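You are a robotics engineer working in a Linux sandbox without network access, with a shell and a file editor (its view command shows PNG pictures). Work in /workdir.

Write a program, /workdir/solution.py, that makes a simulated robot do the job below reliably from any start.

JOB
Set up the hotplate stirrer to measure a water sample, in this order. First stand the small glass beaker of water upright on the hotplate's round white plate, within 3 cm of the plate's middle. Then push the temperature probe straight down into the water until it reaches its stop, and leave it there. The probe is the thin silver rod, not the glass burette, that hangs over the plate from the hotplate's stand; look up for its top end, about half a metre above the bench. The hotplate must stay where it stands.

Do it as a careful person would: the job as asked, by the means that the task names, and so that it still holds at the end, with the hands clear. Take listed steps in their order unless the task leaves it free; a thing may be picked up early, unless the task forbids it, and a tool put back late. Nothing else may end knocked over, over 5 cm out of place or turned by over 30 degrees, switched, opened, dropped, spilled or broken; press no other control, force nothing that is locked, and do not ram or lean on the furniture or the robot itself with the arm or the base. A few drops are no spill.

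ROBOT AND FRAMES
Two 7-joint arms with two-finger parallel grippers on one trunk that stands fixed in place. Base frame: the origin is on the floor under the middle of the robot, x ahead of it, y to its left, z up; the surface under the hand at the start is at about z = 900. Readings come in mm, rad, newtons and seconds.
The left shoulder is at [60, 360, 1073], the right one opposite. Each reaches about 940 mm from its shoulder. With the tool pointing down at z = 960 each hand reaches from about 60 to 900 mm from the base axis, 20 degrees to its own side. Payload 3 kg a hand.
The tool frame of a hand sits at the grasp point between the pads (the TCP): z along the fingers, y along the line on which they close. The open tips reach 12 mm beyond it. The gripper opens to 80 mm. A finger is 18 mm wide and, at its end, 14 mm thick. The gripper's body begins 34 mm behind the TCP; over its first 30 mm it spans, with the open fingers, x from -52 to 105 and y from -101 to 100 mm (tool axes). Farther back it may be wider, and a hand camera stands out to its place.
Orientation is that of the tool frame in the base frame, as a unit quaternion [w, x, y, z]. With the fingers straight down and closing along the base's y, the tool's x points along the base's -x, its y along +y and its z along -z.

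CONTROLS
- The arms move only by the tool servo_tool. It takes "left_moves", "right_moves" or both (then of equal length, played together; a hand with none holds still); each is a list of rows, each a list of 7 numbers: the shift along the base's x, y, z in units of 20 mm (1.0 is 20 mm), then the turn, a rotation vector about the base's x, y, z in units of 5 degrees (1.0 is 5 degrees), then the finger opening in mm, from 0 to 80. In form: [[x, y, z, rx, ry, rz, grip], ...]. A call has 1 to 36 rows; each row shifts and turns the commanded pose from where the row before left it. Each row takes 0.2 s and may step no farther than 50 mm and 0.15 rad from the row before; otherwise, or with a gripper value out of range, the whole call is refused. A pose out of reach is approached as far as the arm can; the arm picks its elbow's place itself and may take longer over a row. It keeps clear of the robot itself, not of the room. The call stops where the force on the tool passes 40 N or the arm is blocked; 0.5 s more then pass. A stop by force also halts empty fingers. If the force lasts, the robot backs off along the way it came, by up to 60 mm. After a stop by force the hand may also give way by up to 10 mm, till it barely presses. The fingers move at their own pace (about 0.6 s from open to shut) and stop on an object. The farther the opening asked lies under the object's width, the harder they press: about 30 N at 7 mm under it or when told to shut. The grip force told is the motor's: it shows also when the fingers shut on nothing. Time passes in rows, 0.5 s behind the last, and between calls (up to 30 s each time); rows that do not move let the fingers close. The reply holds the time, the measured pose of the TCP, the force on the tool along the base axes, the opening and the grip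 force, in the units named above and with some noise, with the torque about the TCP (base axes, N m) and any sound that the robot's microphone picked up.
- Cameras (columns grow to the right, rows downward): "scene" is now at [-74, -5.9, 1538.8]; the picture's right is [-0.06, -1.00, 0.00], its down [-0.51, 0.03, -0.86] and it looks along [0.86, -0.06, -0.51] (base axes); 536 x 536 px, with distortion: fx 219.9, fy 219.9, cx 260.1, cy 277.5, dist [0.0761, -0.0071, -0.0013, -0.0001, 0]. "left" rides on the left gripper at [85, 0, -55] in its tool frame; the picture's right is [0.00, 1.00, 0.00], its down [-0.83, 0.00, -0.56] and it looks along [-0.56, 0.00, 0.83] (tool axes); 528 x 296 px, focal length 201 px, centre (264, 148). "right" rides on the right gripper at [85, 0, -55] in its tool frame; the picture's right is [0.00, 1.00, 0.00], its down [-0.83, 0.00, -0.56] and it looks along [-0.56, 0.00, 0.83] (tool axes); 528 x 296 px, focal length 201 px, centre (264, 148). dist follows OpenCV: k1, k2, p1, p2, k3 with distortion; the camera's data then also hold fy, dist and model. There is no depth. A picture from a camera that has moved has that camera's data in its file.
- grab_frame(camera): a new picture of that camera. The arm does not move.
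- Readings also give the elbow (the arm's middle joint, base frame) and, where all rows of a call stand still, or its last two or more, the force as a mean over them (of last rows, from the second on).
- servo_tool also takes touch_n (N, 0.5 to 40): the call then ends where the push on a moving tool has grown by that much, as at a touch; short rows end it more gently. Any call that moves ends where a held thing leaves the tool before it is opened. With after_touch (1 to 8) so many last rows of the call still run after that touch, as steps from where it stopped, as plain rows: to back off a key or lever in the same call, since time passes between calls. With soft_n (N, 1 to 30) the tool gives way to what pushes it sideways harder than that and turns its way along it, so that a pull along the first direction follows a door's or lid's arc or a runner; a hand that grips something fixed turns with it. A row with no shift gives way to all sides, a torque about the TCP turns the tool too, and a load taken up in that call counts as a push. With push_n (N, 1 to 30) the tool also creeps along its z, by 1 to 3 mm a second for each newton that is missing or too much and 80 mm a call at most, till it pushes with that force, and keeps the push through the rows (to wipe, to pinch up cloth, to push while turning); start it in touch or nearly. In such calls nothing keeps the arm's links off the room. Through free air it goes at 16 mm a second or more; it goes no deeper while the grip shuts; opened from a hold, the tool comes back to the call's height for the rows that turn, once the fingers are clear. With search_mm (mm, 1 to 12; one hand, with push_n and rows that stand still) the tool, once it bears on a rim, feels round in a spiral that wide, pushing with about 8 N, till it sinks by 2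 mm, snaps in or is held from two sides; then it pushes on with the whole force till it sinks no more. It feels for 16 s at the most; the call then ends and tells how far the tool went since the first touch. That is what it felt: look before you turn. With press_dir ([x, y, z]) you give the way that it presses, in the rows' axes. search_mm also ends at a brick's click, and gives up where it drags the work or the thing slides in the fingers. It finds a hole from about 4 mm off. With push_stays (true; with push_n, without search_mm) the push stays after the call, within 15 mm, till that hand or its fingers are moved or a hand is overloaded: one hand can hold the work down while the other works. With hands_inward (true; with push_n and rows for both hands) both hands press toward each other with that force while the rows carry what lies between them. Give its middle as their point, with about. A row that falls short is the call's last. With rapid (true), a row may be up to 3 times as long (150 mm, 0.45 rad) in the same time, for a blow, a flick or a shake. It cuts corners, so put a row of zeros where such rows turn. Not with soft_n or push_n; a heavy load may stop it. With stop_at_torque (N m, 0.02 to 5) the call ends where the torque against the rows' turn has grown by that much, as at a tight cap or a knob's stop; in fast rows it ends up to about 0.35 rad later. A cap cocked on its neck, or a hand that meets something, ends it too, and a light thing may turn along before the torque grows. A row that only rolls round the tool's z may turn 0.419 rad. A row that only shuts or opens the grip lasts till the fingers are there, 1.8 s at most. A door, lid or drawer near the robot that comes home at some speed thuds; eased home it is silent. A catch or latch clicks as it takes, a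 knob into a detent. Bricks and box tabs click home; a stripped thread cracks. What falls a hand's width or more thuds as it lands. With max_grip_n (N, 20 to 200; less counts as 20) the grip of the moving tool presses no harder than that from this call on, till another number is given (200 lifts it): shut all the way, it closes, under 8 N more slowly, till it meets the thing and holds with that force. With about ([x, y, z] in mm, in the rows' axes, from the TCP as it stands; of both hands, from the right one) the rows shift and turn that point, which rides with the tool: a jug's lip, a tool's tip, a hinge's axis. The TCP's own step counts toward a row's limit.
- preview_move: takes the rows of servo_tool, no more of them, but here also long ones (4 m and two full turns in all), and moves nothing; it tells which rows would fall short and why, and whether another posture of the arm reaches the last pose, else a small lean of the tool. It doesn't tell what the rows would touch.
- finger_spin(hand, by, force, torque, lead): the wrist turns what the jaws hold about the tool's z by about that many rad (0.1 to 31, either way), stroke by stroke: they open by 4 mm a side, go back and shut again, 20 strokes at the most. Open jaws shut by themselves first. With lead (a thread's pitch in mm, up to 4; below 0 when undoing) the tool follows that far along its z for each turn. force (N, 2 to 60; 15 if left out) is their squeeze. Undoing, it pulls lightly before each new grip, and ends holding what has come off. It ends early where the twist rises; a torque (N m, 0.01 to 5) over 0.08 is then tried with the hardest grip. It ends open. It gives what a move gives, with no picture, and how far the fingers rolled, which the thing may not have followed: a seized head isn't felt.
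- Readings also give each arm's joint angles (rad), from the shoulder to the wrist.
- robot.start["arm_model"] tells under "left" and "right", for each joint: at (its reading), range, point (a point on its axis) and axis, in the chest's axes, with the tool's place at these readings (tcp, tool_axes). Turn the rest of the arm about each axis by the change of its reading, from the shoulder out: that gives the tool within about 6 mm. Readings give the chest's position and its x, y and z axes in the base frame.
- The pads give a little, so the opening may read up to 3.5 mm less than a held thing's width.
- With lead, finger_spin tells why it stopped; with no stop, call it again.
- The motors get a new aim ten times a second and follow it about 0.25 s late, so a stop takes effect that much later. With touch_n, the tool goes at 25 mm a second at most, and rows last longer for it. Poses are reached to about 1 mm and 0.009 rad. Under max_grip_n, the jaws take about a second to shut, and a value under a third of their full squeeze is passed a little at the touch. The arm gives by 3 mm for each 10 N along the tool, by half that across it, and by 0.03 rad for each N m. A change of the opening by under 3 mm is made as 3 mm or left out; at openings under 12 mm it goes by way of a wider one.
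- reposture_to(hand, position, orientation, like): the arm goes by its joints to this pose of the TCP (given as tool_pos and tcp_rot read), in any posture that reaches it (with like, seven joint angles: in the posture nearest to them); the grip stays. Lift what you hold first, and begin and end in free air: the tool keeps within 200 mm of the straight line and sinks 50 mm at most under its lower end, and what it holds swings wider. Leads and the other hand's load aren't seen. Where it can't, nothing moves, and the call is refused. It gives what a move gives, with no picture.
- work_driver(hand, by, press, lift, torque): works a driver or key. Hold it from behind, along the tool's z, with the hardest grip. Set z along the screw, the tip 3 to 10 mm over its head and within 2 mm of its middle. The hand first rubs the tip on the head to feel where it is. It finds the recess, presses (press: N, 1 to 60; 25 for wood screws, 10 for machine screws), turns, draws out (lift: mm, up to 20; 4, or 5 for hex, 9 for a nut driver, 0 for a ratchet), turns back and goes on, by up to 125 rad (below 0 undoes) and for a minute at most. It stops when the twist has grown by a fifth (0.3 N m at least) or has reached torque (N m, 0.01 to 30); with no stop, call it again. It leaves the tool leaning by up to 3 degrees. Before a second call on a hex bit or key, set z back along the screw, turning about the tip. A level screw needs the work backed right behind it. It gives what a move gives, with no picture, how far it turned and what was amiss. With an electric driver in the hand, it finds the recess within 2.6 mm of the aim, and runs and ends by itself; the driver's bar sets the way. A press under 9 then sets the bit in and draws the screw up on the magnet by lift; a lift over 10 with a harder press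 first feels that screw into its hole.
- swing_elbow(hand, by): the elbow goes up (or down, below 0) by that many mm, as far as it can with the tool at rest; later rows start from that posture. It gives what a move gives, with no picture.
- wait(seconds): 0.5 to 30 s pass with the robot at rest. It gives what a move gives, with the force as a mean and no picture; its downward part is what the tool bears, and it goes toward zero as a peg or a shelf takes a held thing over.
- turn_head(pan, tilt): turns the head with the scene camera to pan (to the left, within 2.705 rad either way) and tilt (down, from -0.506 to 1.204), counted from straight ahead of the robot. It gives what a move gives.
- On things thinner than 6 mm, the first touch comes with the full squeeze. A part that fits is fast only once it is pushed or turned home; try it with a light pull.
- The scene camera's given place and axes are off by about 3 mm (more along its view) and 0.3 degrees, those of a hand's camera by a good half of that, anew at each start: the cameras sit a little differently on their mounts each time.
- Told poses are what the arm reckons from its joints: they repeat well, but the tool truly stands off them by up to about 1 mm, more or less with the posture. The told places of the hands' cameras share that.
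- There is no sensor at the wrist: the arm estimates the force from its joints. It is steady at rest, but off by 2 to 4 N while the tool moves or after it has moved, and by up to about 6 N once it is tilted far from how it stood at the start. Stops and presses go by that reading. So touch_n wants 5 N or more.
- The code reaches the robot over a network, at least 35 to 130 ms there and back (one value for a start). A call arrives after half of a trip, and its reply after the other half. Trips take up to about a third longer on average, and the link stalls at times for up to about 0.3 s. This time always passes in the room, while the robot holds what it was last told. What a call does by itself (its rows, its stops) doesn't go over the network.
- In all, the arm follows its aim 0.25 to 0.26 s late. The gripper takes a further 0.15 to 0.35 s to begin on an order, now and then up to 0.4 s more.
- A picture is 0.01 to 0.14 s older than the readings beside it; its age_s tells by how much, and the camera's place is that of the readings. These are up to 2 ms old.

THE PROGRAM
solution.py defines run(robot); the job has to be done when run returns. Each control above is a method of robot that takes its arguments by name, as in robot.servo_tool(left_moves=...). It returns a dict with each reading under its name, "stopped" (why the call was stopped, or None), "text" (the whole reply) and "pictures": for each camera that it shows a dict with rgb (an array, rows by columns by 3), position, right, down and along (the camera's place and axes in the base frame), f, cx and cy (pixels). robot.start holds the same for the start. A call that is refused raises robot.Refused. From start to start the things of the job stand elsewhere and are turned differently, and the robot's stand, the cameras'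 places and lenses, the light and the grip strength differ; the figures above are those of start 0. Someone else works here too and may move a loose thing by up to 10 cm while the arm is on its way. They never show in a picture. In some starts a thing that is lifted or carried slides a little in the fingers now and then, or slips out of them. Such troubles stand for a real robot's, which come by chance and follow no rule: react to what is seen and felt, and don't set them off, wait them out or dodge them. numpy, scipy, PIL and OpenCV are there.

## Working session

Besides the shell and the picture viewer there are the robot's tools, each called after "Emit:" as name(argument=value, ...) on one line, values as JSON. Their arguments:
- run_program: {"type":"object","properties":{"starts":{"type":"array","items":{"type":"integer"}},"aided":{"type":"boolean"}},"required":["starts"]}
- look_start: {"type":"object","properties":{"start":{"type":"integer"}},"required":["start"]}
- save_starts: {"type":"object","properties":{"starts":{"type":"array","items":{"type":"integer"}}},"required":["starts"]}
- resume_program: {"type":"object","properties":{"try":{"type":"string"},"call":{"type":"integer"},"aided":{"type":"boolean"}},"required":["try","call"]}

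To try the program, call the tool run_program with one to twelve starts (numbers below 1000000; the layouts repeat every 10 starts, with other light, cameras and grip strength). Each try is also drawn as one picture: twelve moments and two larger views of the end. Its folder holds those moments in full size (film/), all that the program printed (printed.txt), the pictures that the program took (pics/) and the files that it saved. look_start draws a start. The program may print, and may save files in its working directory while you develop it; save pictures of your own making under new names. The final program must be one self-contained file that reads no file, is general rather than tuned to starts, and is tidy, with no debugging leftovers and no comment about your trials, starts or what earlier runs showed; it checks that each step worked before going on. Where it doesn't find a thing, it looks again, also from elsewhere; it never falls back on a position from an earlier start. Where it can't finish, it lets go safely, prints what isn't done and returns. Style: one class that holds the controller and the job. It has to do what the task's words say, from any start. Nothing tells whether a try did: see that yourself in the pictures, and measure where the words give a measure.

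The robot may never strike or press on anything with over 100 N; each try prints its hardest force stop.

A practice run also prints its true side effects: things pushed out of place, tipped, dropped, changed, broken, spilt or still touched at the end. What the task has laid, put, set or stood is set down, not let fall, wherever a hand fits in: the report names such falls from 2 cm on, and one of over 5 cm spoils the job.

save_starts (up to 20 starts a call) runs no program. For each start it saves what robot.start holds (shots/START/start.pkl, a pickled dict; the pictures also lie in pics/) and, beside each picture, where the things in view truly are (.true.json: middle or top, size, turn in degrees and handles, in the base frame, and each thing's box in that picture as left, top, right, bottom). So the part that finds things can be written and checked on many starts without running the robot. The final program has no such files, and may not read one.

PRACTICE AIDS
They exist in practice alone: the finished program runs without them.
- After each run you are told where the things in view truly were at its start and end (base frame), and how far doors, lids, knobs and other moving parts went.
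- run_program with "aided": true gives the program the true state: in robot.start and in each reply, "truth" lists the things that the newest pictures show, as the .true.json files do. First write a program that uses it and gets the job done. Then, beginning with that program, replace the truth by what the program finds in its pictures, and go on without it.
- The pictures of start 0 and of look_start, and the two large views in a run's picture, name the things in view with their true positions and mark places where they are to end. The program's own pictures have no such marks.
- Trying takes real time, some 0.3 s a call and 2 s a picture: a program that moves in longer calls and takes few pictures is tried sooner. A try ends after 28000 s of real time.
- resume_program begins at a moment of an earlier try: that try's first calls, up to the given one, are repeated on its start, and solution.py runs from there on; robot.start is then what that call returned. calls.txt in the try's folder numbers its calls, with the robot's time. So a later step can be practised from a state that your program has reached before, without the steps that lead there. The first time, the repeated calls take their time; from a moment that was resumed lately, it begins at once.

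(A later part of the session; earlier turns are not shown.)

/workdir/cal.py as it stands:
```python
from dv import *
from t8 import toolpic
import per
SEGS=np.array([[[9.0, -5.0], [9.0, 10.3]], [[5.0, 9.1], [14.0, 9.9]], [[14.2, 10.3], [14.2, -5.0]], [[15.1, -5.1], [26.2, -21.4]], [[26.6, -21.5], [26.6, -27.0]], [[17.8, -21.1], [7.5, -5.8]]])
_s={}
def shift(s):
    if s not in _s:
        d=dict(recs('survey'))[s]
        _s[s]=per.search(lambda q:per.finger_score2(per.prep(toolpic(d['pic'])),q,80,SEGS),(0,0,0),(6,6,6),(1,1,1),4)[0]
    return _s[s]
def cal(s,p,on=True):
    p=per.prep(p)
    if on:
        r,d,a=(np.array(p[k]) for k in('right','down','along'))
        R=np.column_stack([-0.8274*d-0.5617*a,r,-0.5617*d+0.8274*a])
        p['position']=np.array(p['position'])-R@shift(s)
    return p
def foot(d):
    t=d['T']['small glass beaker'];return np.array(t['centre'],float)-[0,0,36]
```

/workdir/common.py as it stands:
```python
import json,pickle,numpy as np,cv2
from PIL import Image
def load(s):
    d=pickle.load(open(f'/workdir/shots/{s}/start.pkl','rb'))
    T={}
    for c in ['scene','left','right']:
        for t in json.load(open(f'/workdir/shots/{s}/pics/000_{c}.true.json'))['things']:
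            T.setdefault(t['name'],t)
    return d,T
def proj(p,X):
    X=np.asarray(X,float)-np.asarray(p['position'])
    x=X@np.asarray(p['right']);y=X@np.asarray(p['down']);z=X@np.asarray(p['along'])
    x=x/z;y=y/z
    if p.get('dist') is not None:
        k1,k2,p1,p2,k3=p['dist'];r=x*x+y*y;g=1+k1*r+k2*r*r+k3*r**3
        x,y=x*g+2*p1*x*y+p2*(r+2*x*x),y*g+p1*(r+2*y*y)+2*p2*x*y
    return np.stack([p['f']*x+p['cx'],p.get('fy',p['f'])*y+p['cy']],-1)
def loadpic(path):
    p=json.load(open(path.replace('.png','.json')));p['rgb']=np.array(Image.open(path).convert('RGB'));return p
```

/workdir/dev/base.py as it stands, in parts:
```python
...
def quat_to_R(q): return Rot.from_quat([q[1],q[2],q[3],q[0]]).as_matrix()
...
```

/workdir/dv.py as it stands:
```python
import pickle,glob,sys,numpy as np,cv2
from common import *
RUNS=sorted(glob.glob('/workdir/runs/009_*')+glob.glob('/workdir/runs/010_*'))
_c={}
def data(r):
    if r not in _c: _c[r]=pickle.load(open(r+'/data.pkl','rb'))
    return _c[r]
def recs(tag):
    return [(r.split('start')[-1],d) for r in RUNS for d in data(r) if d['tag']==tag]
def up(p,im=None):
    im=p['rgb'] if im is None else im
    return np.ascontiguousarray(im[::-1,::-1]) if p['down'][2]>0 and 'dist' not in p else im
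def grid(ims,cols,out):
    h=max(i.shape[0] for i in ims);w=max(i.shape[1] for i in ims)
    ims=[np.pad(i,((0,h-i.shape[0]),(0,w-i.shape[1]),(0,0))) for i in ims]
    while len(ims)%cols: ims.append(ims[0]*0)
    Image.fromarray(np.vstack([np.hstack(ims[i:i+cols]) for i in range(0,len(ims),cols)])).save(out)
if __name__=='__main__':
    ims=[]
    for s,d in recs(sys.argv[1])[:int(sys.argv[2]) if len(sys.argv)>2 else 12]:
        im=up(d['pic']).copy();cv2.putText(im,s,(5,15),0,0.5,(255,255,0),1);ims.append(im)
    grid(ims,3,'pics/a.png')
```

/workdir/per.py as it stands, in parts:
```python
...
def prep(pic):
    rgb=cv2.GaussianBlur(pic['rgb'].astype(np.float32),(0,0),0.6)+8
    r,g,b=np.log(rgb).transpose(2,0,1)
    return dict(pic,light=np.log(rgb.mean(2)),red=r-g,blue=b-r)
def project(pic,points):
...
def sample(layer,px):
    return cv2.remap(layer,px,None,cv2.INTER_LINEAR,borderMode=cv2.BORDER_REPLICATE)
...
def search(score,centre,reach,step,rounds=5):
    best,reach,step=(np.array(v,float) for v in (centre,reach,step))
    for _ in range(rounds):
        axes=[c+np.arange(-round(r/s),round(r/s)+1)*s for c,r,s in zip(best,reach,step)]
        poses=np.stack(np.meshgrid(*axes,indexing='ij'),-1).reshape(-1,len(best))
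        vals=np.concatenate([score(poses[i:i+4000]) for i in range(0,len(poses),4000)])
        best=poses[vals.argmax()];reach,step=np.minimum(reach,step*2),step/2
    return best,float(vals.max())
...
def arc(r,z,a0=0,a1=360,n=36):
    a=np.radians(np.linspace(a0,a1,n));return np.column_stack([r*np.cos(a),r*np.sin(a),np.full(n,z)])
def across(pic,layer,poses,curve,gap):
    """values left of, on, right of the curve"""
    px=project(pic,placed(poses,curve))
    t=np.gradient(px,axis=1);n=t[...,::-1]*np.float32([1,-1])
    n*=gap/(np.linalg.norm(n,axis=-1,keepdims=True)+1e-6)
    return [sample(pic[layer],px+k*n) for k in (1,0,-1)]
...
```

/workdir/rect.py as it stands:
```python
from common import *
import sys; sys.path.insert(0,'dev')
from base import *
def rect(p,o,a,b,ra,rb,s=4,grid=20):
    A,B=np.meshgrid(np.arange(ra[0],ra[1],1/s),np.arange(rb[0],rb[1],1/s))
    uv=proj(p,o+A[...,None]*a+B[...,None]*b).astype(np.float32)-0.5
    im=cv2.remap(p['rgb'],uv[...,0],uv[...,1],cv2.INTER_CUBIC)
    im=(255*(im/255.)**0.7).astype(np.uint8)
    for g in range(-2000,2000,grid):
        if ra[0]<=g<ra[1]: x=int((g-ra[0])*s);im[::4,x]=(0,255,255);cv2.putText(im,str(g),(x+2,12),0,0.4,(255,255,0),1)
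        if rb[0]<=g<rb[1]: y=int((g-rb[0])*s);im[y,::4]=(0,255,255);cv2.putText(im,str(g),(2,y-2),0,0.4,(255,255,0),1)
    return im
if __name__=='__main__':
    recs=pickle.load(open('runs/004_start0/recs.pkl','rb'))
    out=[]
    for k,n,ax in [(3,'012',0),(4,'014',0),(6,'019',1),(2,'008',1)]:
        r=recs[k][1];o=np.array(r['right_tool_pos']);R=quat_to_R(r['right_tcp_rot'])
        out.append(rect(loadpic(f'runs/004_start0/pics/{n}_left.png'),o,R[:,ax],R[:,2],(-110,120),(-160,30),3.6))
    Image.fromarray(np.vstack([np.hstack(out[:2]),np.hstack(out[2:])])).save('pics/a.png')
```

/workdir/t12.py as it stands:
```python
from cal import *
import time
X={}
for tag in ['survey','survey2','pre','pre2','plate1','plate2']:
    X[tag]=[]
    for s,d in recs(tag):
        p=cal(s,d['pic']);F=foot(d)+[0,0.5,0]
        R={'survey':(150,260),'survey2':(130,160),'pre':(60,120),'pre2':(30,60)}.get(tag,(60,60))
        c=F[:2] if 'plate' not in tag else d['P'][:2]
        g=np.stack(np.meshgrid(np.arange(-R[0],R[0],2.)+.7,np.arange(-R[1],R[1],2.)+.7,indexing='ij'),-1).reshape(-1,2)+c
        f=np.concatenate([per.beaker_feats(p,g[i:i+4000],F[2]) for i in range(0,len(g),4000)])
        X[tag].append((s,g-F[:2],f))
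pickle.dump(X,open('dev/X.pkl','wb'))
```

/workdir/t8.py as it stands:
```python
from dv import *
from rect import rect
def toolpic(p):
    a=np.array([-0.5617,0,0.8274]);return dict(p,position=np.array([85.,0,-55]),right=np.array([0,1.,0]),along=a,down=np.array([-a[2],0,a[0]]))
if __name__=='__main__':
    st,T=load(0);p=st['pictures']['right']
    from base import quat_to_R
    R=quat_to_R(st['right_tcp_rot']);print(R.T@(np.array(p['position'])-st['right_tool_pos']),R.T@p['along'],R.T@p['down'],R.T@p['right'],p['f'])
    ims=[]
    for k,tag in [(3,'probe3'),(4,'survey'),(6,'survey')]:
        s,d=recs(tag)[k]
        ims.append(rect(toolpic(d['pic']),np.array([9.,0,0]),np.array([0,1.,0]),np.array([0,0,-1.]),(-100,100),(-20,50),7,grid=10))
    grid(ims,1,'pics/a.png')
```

View /workdir/pics/a.png

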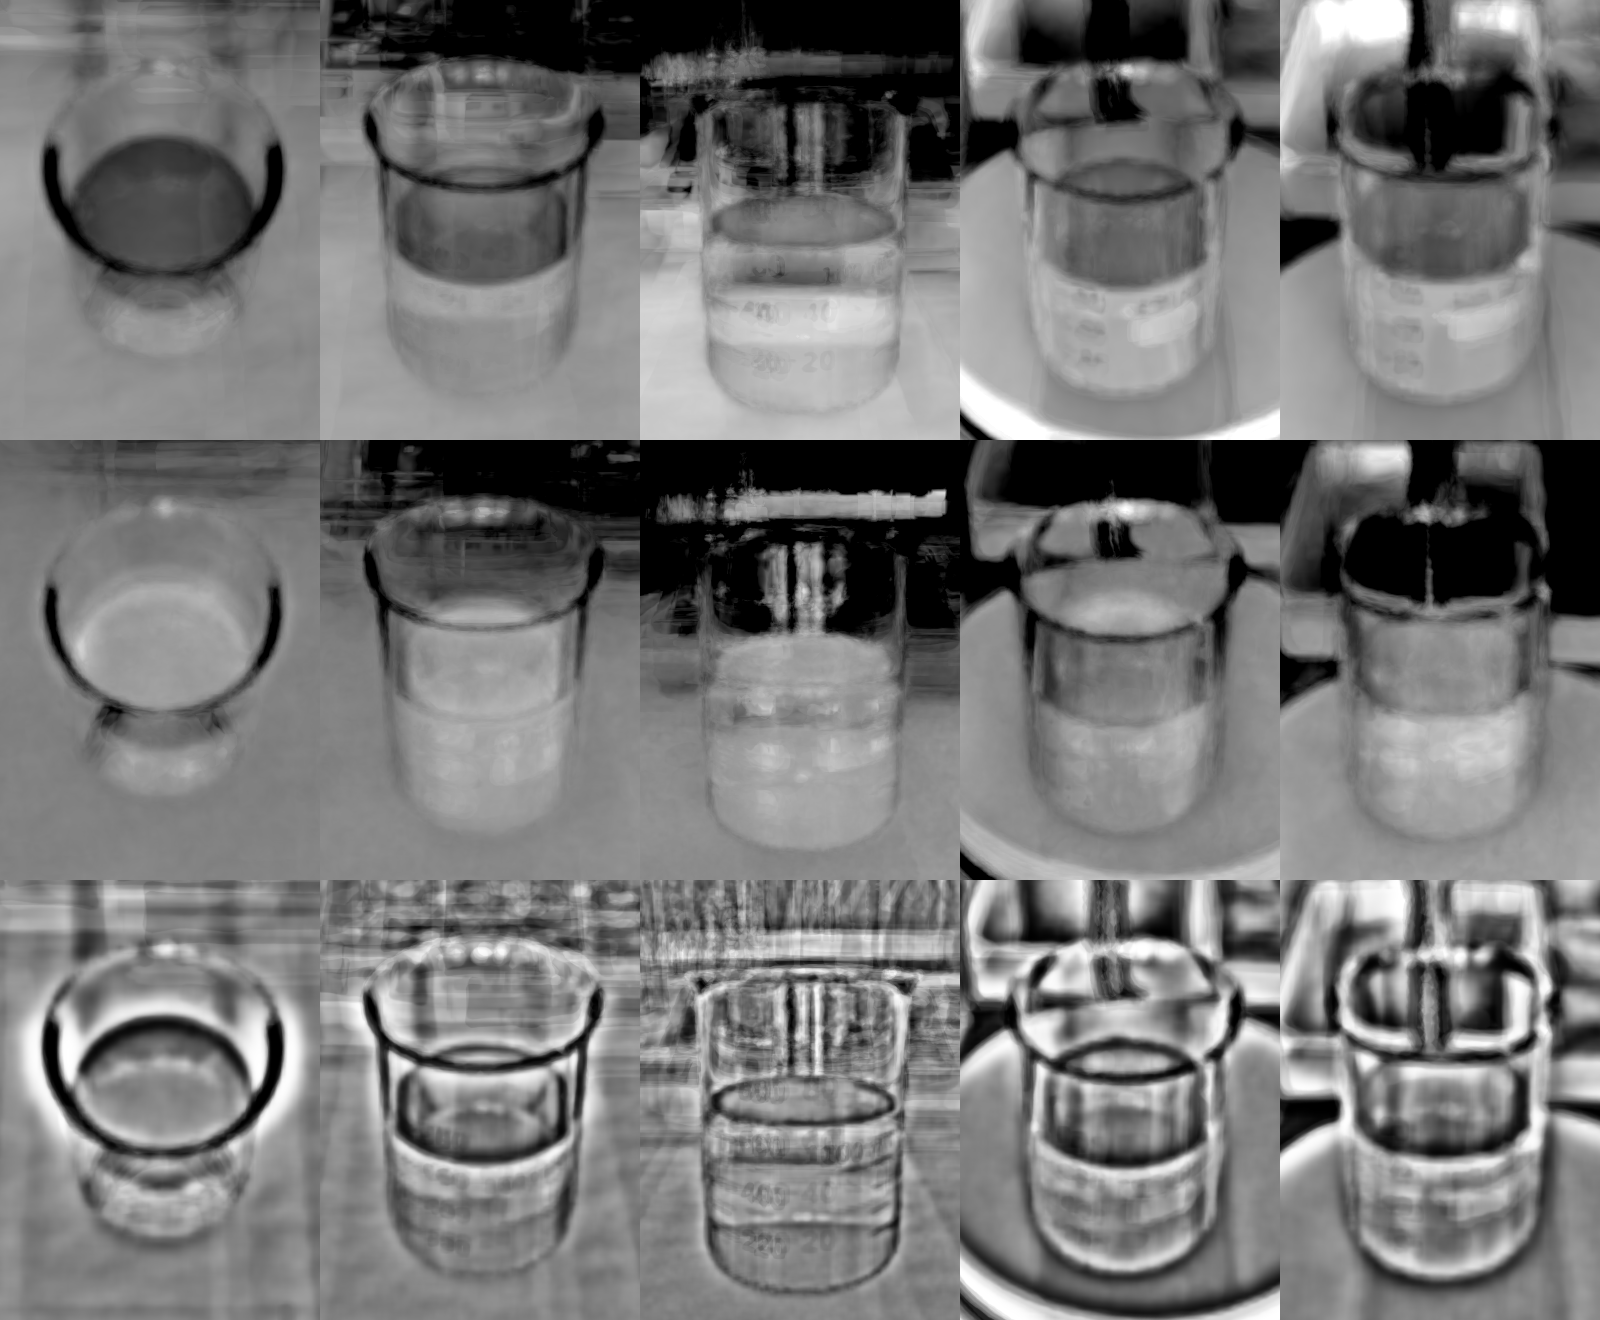

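```bash
cd /workdir && cat >> per.py <<'EOF'
NAMES='rimN rimNmin rimF rimFmin watN watF watFblue watNblue baseV baseE baseB wallB wallV wallLowV'.split()
def beaker_feats(pic,poses,z):
    d=np.float32(pic['position'][:2])-poses[:,:2]
    poses=np.column_stack([poses[:,:2],np.degrees(np.arctan2(d[:,1],d[:,0]))])
    F=[];T=np.tanh
    for c in (arc(25.7,z+69.5,-100,100,20),arc(25.5,z+69.5,110,250,14)):
        l,m,r=across(pic,'light',poses,c,2.0)
        F+=[T(((l+r)/2-m)/0.15),T((np.minimum(l,r)-m)/0.12)]
    for c in (arc(23.5,z+40.5,-75,75,14),arc(23.5,z+40.5,105,255,14)):
        l,m,r=across(pic,'light',poses,c,1.5);F.append(T((r-l)/0.15))
    for c in (arc(23,z+41,105,255,14),arc(23,z+41,-75,75,14)):
        l,m,r=across(pic,'blue',poses,c,2.5);F.append(T((l-r)/0.06))
    c=arc(23,z+1.5,-80,80,14)
    l,m,r=across(pic,'light',poses,c,2);F+=[T(((l+r)/2-m)/0.06),T((l-r)/0.1)]
    l,m,r=across(pic,'blue',poses,c,3);F.append(T((l-r)/0.06))
    def wall(layer,z0,z1,gap,rad):
        return [np.hstack(v) for v in zip(*[across(pic,layer,poses,np.linspace((3,s*rad,z+a),(3,s*rad,z+b),6),gap) for s,a,b in((1,z0,z1),(-1,z1,z0))])]
    l,m,r=wall('blue',5,38,3.5,23);F.append(T((l-r)/0.06))
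    l,m,r=wall('light',43,64,2,24);F.append(T(((l+r)/2-m)/0.15))
    l,m,r=wall('light',5,38,2,24);F.append(T(((l+r)/2-m)/0.1))
    return np.stack([f.mean(1) for f in F],1)
EOF
cat > t13.py <<'EOF'
import pickle,numpy as np,per
from scipy.optimize import minimize
from scipy.special import logsumexp
X=pickle.load(open('dev/X.pkl','rb'))
def report(w):
    w=np.array(w)/np.abs(w).sum();print(dict(zip(per.NAMES,w.round(2).tolist())))
    for tag,L in X.items():
        t=[];f=[];e=[]
        for s,g,F in L:
            v=F@w;d=np.hypot(*g.T);t.append(v[d<5].max());f.append(v[d>10].max());e.append(g[v.argmax()])
        t,f,e=map(np.array,(t,f,e))
        print('  %-8s true min %.2f mean %.2f false max %.2f mean %.2f margin min %.2f  err max %.1f'%(tag,t.min(),t.mean(),f.max(),f.mean(),(t-f).min(),np.hypot(*e.T).max()))
def fit(tags,use=None):
    S=[(F[np.hypot(*g.T)<3],F[np.hypot(*g.T)>10]) for t in tags for s,g,F in X[t]]
    def loss(w):
        L=0;G=0
        for a,b in S:
            va,vb=a@w,b@w;la,lb=logsumexp(va),logsumexp(vb);x=lb-la+6
            L+=np.logaddexp(0,x);G=G+(np.exp(vb-lb)@b-np.exp(va-la)@a)/(1+np.exp(-x))
        return L/len(S)+0.003*w@w,G/len(S)+0.006*w
    return minimize(loss,np.ones(len(per.NAMES)),jac=True,bounds=[(0,None if use is None or n in use else 0) for n in per.NAMES]).x
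if __name__=='__main__':
  for tag,L in X.items():
    print(tag,np.mean([F[np.hypot(*g.T).argmin()] for s,g,F in L],0).round(2))
  report(fit(['survey2','pre','plate1','plate2']))
  report(fit(['plate1','plate2']))
  report(fit(['survey']))
  report(fit(['survey','survey2','pre','plate1','plate2']))
EOF
time python3 t12.py; python3 t13.py
```

```text
survey [ 0.67  0.36  0.4   0.06 -0.07  0.74  0.86  0.74 -0.04 -0.14  0.48  0.85
 -0.2  -0.21]
survey2 [ 0.51  0.11 -0.1  -0.4   0.73  0.8   0.79 -0.55 -0.04  0.01  0.22 -0.19
  0.18 -0.12]
pre [ 0.27 -0.11 -0.29 -0.62  0.76  0.42  0.71  0.15  0.13 -0.18  0.39  0.38
 -0.03  0.09]
pre2 [-0.01 -0.43  0.06 -0.36  0.5   0.29  0.73  0.22  0.19 -0.04  0.38  0.55
 -0.23 -0.15]
plate1 [ 0.54  0.19 -0.19 -0.52  0.67  0.5   0.4  -0.47 -0.32  0.7   0.38  0.06
  0.09 -0.1 ]
plate2 [ 0.41  0.08  0.04 -0.39  0.86  0.28  0.49 -0.38 -0.17  0.73  0.39  0.27
 -0.34 -0.32]
{'rimN': 0.17, 'rimNmin': 0.17, 'rimF': 0.02, 'rimFmin': 0.02, 'watN': 0.21, 'watF': 0.15, 'watFblue': 0.08, 'watNblue': 0.0, 'baseV': 0.0, 'baseE': 0.1, 'baseB': 0.06, 'wallB': 0.0, 'wallV': 0.0, 'wallLowV': 0.0}
  survey   true min 0.40 mean 0.53 false max 0.34 mean 0.30 margin min 0.07  err max 1.8
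  survey2  true min 0.59 mean 0.65 false max 0.30 mean 0.24 margin min 0.36  err max 1.8
  pre      true min 0.42 mean 0.55 false max 0.27 mean 0.20 margin min 0.23  err max 3.0
  pre2     true min 0.11 mean 0.26 false max 0.40 mean 0.23 margin min -0.26  err max 61.6
  plate1   true min 0.38 mean 0.55 false max 0.29 mean 0.23 margin min 0.14  err max 2.5
  plate2   true min 0.39 mean 0.53 false max 0.26 mean 0.20 margin min 0.17  err max 2.5
{'rimN': 0.16, 'rimNmin': 0.14, 'rimF': 0.03, 'rimFmin': 0.05, 'watN': 0.19, 'watF': 0.15, 'watFblue': 0.06, 'watNblue': 0.0, 'baseV': 0.0, 'baseE': 0.17, 'baseB': 0.03, 'wallB': 0.0, 'wallV': 0.0, 'wallLowV': 0.0}
  survey   true min 0.32 mean 0.46 false max 0.35 mean 0.32 margin min -0.02  err max 141.9
  survey2  true min 0.48 mean 0.57 false max 0.28 mean 0.23 margin min 0.23  err max 1.8
  pre      true min 0.30 mean 0.43 false max 0.26 mean 0.19 margin min 0.14  err max 3.0
  pre2     true min 0.07 mean 0.23 false max 0.37 mean 0.22 margin min -0.23  err max 61.6
  plate1   true min 0.38 mean 0.53 false max 0.25 mean 0.21 margin min 0.17  err max 2.5
  plate2   true min 0.39 mean 0.51 false max 0.22 mean 0.18 margin min 0.18  err max 2.5
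{'rimN': 0.19, 'rimNmin': 0.2, 'rimF': 0.06, 'rimFmin': 0.06, 'watN': 0.03, 'watF': 0.16, 'watFblue': 0.12, 'watNblue': 0.05, 'baseV': 0.02, 'baseE': 0.0, 'baseB': 0.03, 'wallB': 0.08, 'wallV': 0.01, 'wallLowV': 0.0}
  survey   true min 0.65 mean 0.76 false max 0.27 mean 0.19 margin min 0.43  err max 3.0
  survey2  true min 0.42 mean 0.50 false max 0.29 mean 0.22 margin min 0.22  err max 1.8
  pre      true min 0.32 mean 0.46 false max 0.26 mean 0.17 margin min 0.12  err max 3.0
  pre2     true min 0.05 mean 0.19 false max 0.28 mean 0.15 margin min -0.12  err max 55.5
  plate1   true min 0.15 mean 0.34 false max 0.20 mean 0.15 margin min -0.04  err max 56.7
  plate2   true min 0.13 mean 0.31 false max 0.21 mean 0.15 margin min -0.08  err max 48.3
{'rimN': 0.18, 'rimNmin': 0.17, 'rimF': 0.03, 'rimFmin': 0.04, 'watN': 0.16, 'watF': 0.16, 'watFblue': 0.1, 'watNblue': 0.0, 'baseV': 0.0, 'baseE': 0.07, 'baseB': 0.06, 'wallB': 0.02, 'wallV': 0.0, 'wallLowV': 0.0}
  survey   true min 0.46 mean 0.59 false max 0.29 mean 0.26 margin min 0.18  err max 1.8
  survey2  true min 0.56 mean 0.63 false max 0.25 mean 0.22 margin min 0.35  err max 1.8
  pre      true min 0.40 mean 0.53 false max 0.24 mean 0.19 margin min 0.20  err max 3.0
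  pre2     true min 0.10 mean 0.24 false max 0.36 mean 0.20 margin min -0.23  err max 34.6
  plate1   true min 0.34 mean 0.51 false max 0.25 mean 0.20 margin min 0.12  err max 2.5
  plate2   true min 0.33 mean 0.48 false max 0.23 mean 0.18 margin min 0.14  err max 2.5
real	0m11.737s
user	0m11.767s
sys	0m0.160s
```

```bash
cd /workdir && cat > t15.py <<'EOF'
from cal import *
from rect import rect
ims=[]
for tag in ['probe1','probe2','probe3','probe4']:
    L=[]
    for s,d in recs(tag):
        p=cal(s,d['pic']);o=d['P']*[1,1,0]+[16.5,11,1439]
        v=o-p['position'];v[2]=0;v/=np.linalg.norm(v);a=np.cross(v,[0,0,1])
        im=rect(p,o,a,np.array([0,0,-1.]),(-25,25),(-20,110),2.6,grid=1000).astype(float);L.append(im)
    ims+=[l.astype(np.uint8) for l in L[:11]]+[np.mean(L,0).astype(np.uint8)]
grid(ims,12,'pics/a.png')
EOF
python3 t15.py
```

```text
(no output)
```

View /workdir/pics/a.png

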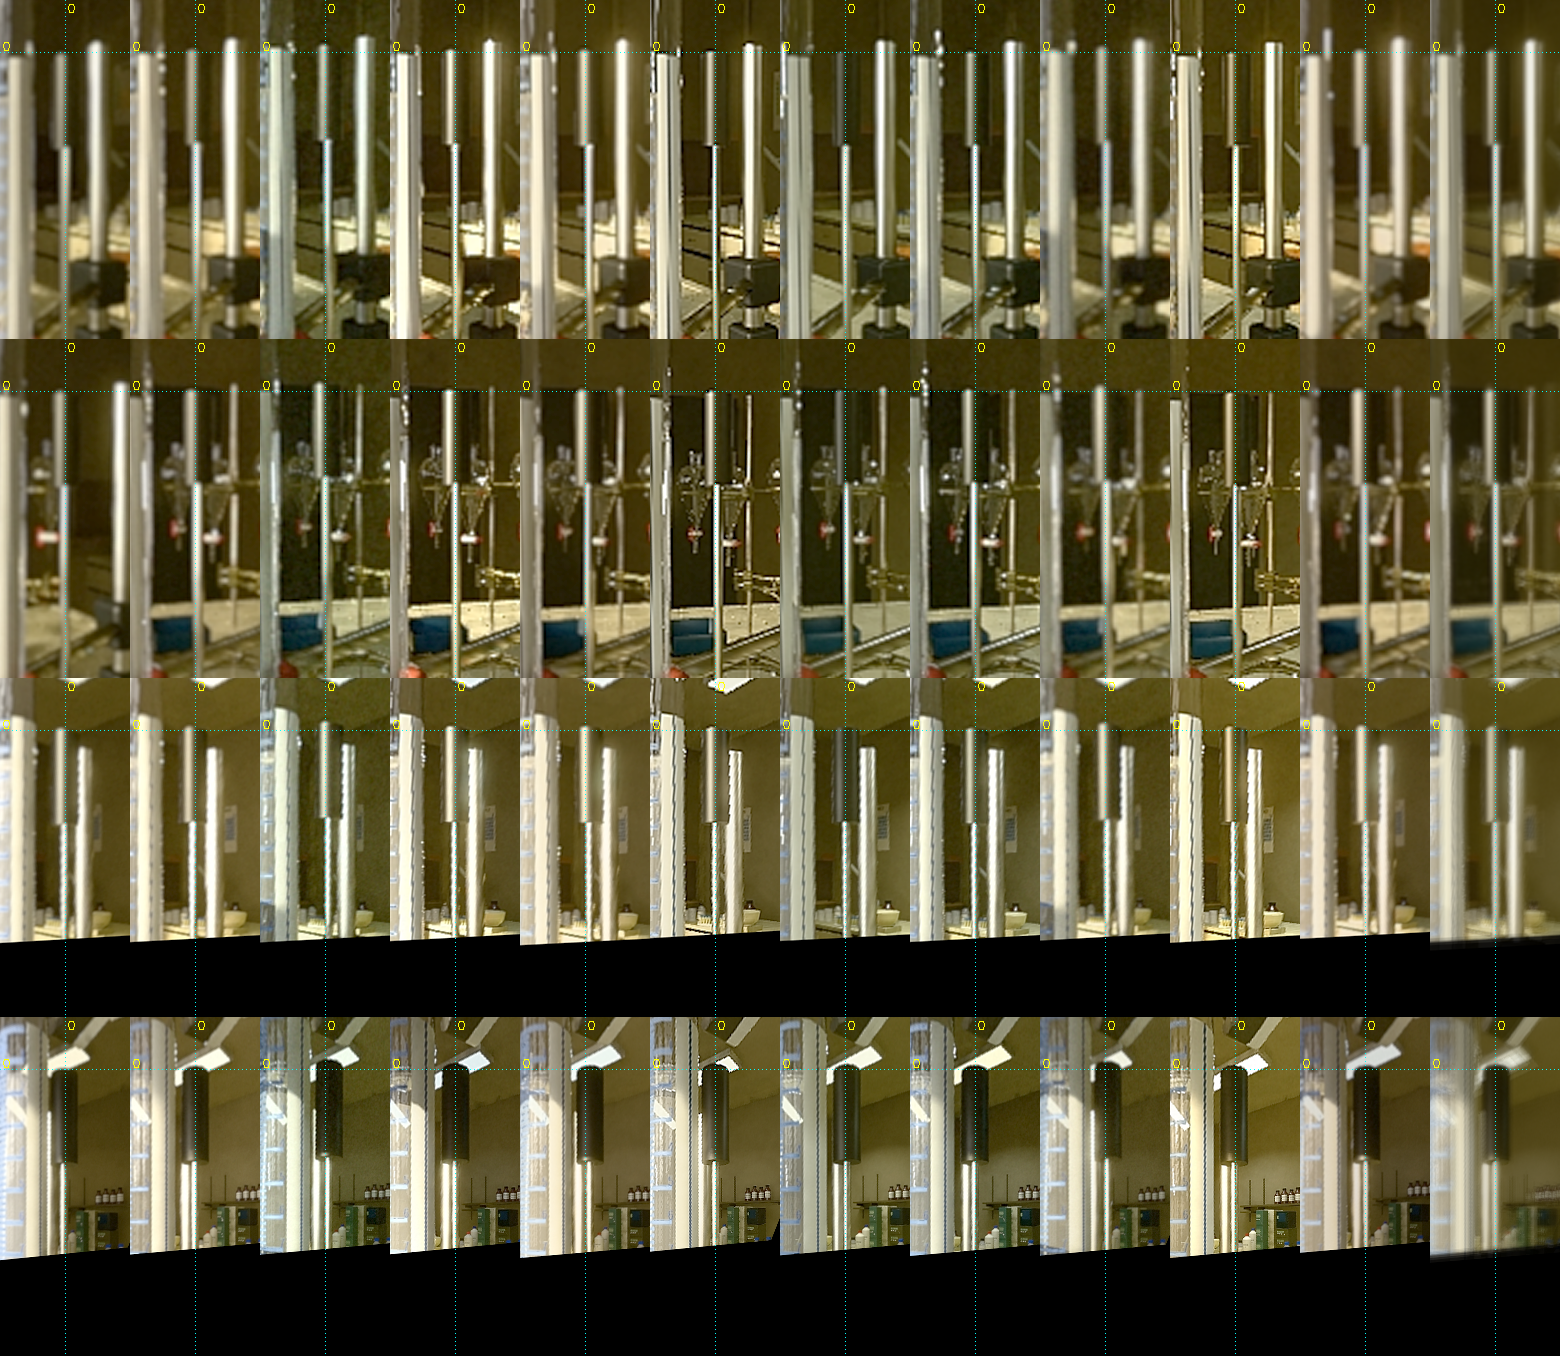

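```bash
cd /workdir && cat >> per.py <<'EOF'
def probe_feats(pic,tops):
    v=np.float32(tops[:,:2]-pic['position'][:2]);v/=np.linalg.norm(v,axis=1,keepdims=True)
    side=np.column_stack([v[:,1],-v[:,0],0*v[:,0]])
    def line(off,z0,z1,n=8):
        return sample(pic['light'],project(pic,(tops+off*side)[:,None]+np.linspace((0,0,z0),(0,0,z1),n)))
    T=np.tanh
    m=line(0,-62,-39);l=line(-3,-62,-39);r=line(3,-62,-39)
    F=[T((m-np.maximum(l,r))/0.8)]
    F.append(T((line(0,-42,-38,3)-np.minimum(line(0,-34,-30,3),line(1.5,-34,-30,3)))/0.6))
    F.append(T(sum(abs(line(o,-5,-1.5,3)-line(o,5,1.5,3)) for o in(-3,0,3))/1.2))
    F.append(T(sum(abs(line(o,-34,-30,3)-line(o,-38,-42,3)) for o in(-4,4))/0.8))
    return np.stack([f.mean(1) for f in F],1)
EOF
cat > t16.py <<'EOF'
from cal import *
w=np.array([.55,.25,.2,0])
for tags in [['probe1'],['probe2'],['probe3'],['probe1','probe2'],['probe1','probe3'],['probe2','probe3'],['done']]:
    E=[]
    for k in range(14):
        ds=[recs(t)[k] for t in tags];pics=[cal(s,d['pic']) for s,d in ds];o=ds[0][1]['P']*[1,1,0]+[16.5,11,1439]
        sc=lambda q:np.mean([per.probe_feats(p,q)@w for p in pics],0)
        b,v=per.search(sc,o,(9,9,24),(1,1,2),3)
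        lat=np.array([-np.sin(1.05),np.cos(1.05),0]);dep=np.array([np.cos(1.05),np.sin(1.05),0])
        def oth(q): return np.where((abs((q-o)@lat)>4)|(abs(q[:,2]-o[2])>6),sc(q),-1)
        E.append([(b-o)@lat,(b-o)@dep,(b-o)[2],v,per.search(oth,o,(9,9,24),(1,1,2),3)[1],*per.probe_feats(pics[0],b[None])[0]])
    E=np.array(E);print(tags,'mean',E.mean(0).round(2),'sd',E.std(0)[:3].round(2),'min',E[:,3].min().round(2),'false',E[:,4].max().round(2),'ridge range',E[:,5].min().round(2),E[:,5].max().round(2))
ims=[]
for s,d in recs('survey2')[:12]:
    p=per.prep(d['pic']);l=cv2.GaussianBlur(p['light'],(0,0),1.0)
    e=np.sqrt(np.maximum(cv2.cornerMinEigenVal(l,7,ksize=3),0))
    im=np.dstack([np.clip(e/0.03*255,0,255)]*3).astype(np.uint8)
    ims.append(up(p,im))
grid(ims,3,'pics/a.png')
EOF
python3 t16.py
```

```text
['probe1'] mean [-0.82  7.72  2.39  0.97  0.81  0.96  0.99  0.95  0.73] sd [0.54 3.79 0.78] min 0.92 false 0.93 ridge range 0.9 0.99
['probe2'] mean [-0.8  -3.29  0.25  0.95  0.78  0.92  1.    0.96  0.9 ] sd [1.5  5.64 1.49] min 0.9 false 0.92 ridge range 0.82 0.96
['probe3'] mean [ 0.23 -0.4   1.18  0.94  0.89  0.94  0.98  0.89  0.54] sd [1.22 5.33 2.23] min 0.9 false 0.94 ridge range 0.9 0.97
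['probe1', 'probe2'] mean [-0.06 -0.29  0.86  0.95  0.73  0.95  0.99  0.93  0.75] sd [0.42 1.69 1.03] min 0.91 false 0.81 ridge range 0.9 0.98
['probe1', 'probe3'] mean [-0.34  2.71  2.04  0.95  0.79  0.95  0.99  0.93  0.73] sd [0.43 2.89 0.81] min 0.89 false 0.88 ridge range 0.89 0.98
['probe2', 'probe3'] mean [0.07 0.33 1.   0.93 0.78 0.91 1.   0.95 0.93] sd [0.49 1.6  1.05] min 0.89 false 0.82 ridge range 0.81 0.96
['done'] mean [-11.28  -1.97   2.89   0.57   0.57   0.57   0.97   0.04   0.73] sd [0.95 2.71 2.78] min 0.39 false 0.67 ridge range 0.26 0.75
```

View /workdir/pics/a.png

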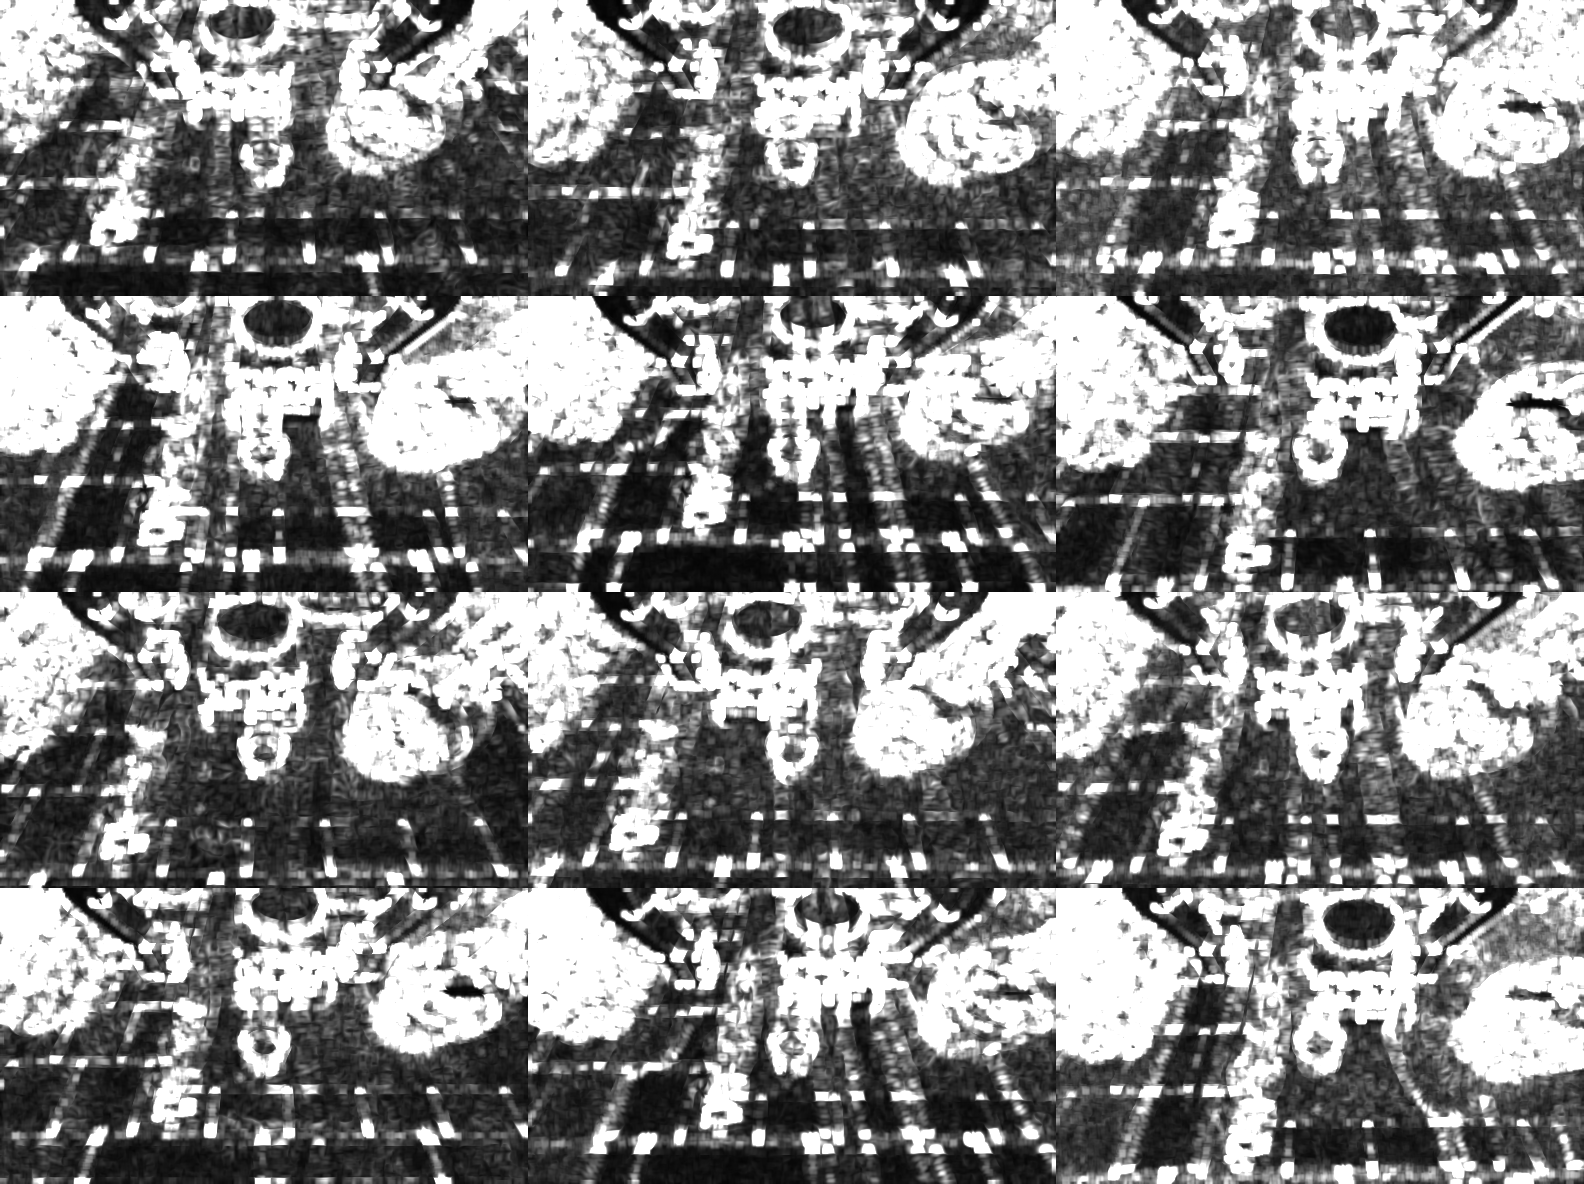

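```bash
cd /workdir && cat > t17.py <<'EOF'
from dv import *
import sys; sys.path.insert(0,'dev')
from base import quat_to_R
M=[]
for s in range(60):
    st,T=load(s);p=st['pictures']['right'];R=quat_to_R(st['right_tcp_rot'])
    M.append([*(R.T@(np.array(p['position'])-st['right_tool_pos'])),*(R.T@p['along']),*(R.T@p['right']),p['f'],p['cx'],p['cy'],st['right_gripper_width'],*st['right_tool_pos'],*st['left_tool_pos'],*T['round hot plate']['top']])
M=np.array(M);print(M.mean(0).round(3)[:13],M.std(0).round(3)[:13]);print(M[:20,13:].round(0)); print(st.keys(), p.keys(), st['head pan, tilt'])
EOF
python3 t17.py; sed -n 1,12p runs/010_start2/calls.txt | cut -c1-200; ls runs/010_start2
```

```text
[ 85.1   -0.03 -55.19  -0.56  -0.     0.83   0.     1.     0.   201.4  264.   148.    80.01] [0.23 0.22 0.2  0.   0.   0.   0.   0.   0.   0.   0.   0.   0.09]
[[ 573. -361. 1306.  572.  360. 1307.  613.  -79.  983.]
 [ 573. -360. 1306.  573.  360. 1306.  813.   21.  983.]
 [ 573. -360. 1307.  573.  360. 1306.  613.   21.  983.]
 [ 573. -361. 1306.  573.  360. 1306.  663.   21.  983.]
 [ 573. -360. 1306.  272.  197. 1562.  663.   71.  983.]
 [ 573. -360. 1307.  573.  361. 1306.  613.   21.  983.]
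 [ 573. -360. 1306.  574.  360. 1306.  713.   21.  983.]
 [ 270. -200. 1563.  573.  360. 1307.  713. -179.  983.]
 [ 573. -360. 1306.  573.  360. 1307.  663.   71.  983.]
 [ 573. -360. 1306.  573.  361. 1306.  663.   71.  983.]
 [ 573. -360. 1306.  573.  360. 1306.  613.  -79.  983.]
 [ 573. -360. 1307.  573.  360. 1306.  813.   21.  983.]
 [ 573. -360. 1306.  573.  360. 1306.  613.   21.  983.]
 [ 573. -360. 1306.  573.  360. 1307.  663.   21.  983.]
 [ 573. -360. 1306.  573.  360. 1306.  663.   71.  983.]
 [ 573. -360. 1306.  573.  360. 1307.  613.   21.  983.]
 [ 573. -360. 1307.  573.  360. 1306.  713.   21.  983.]
 [ 273. -195. 1562.  573.  360. 1307.  713. -179.  983.]
 [ 573. -360. 1306.  573.  361. 1306.  663.   71.  983.]
 [ 573. -361. 1306.  573.  360. 1306.  663.   71.  983.]]
dict_keys(['stopped', 'text', 'time_s', 'left_tool_pos', 'left_tcp_rot', 'left_wrist_force', 'left_wrist_torque', 'left_gripper_width', 'left_grip_force', 'left_joint angles', 'left_elbow', 'right_tool_pos', 'right_tcp_rot', 'right_wrist_force', 'right_wrist_torque', 'right_gripper_width', 'right_grip_force', 'right_joint angles', 'right_elbow', 'chest position', 'chest axes', 'head pan, tilt', 'pictures', 'arm_model']) dict_keys(['position', 'right', 'down', 'along', 'f', 'cx', 'cy', 'age_s', 'rgb']) [0.18, 0.55]
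1 1.6 s servo_tool
2 4.4 s servo_tool
3 4.5 s grab_frame
4 5.7 s servo_tool
5 5.8 s grab_frame
6 7.2 s servo_tool
7 7.3 s grab_frame
8 8.7 s servo_tool
9 8.8 s grab_frame
10 10.2 s servo_tool
11 10.3 s grab_frame
12 12.7 s servo_tool
calls.txt
data.pkl
film
film.png
log.txt
pics
printed.txt
solution.py
```

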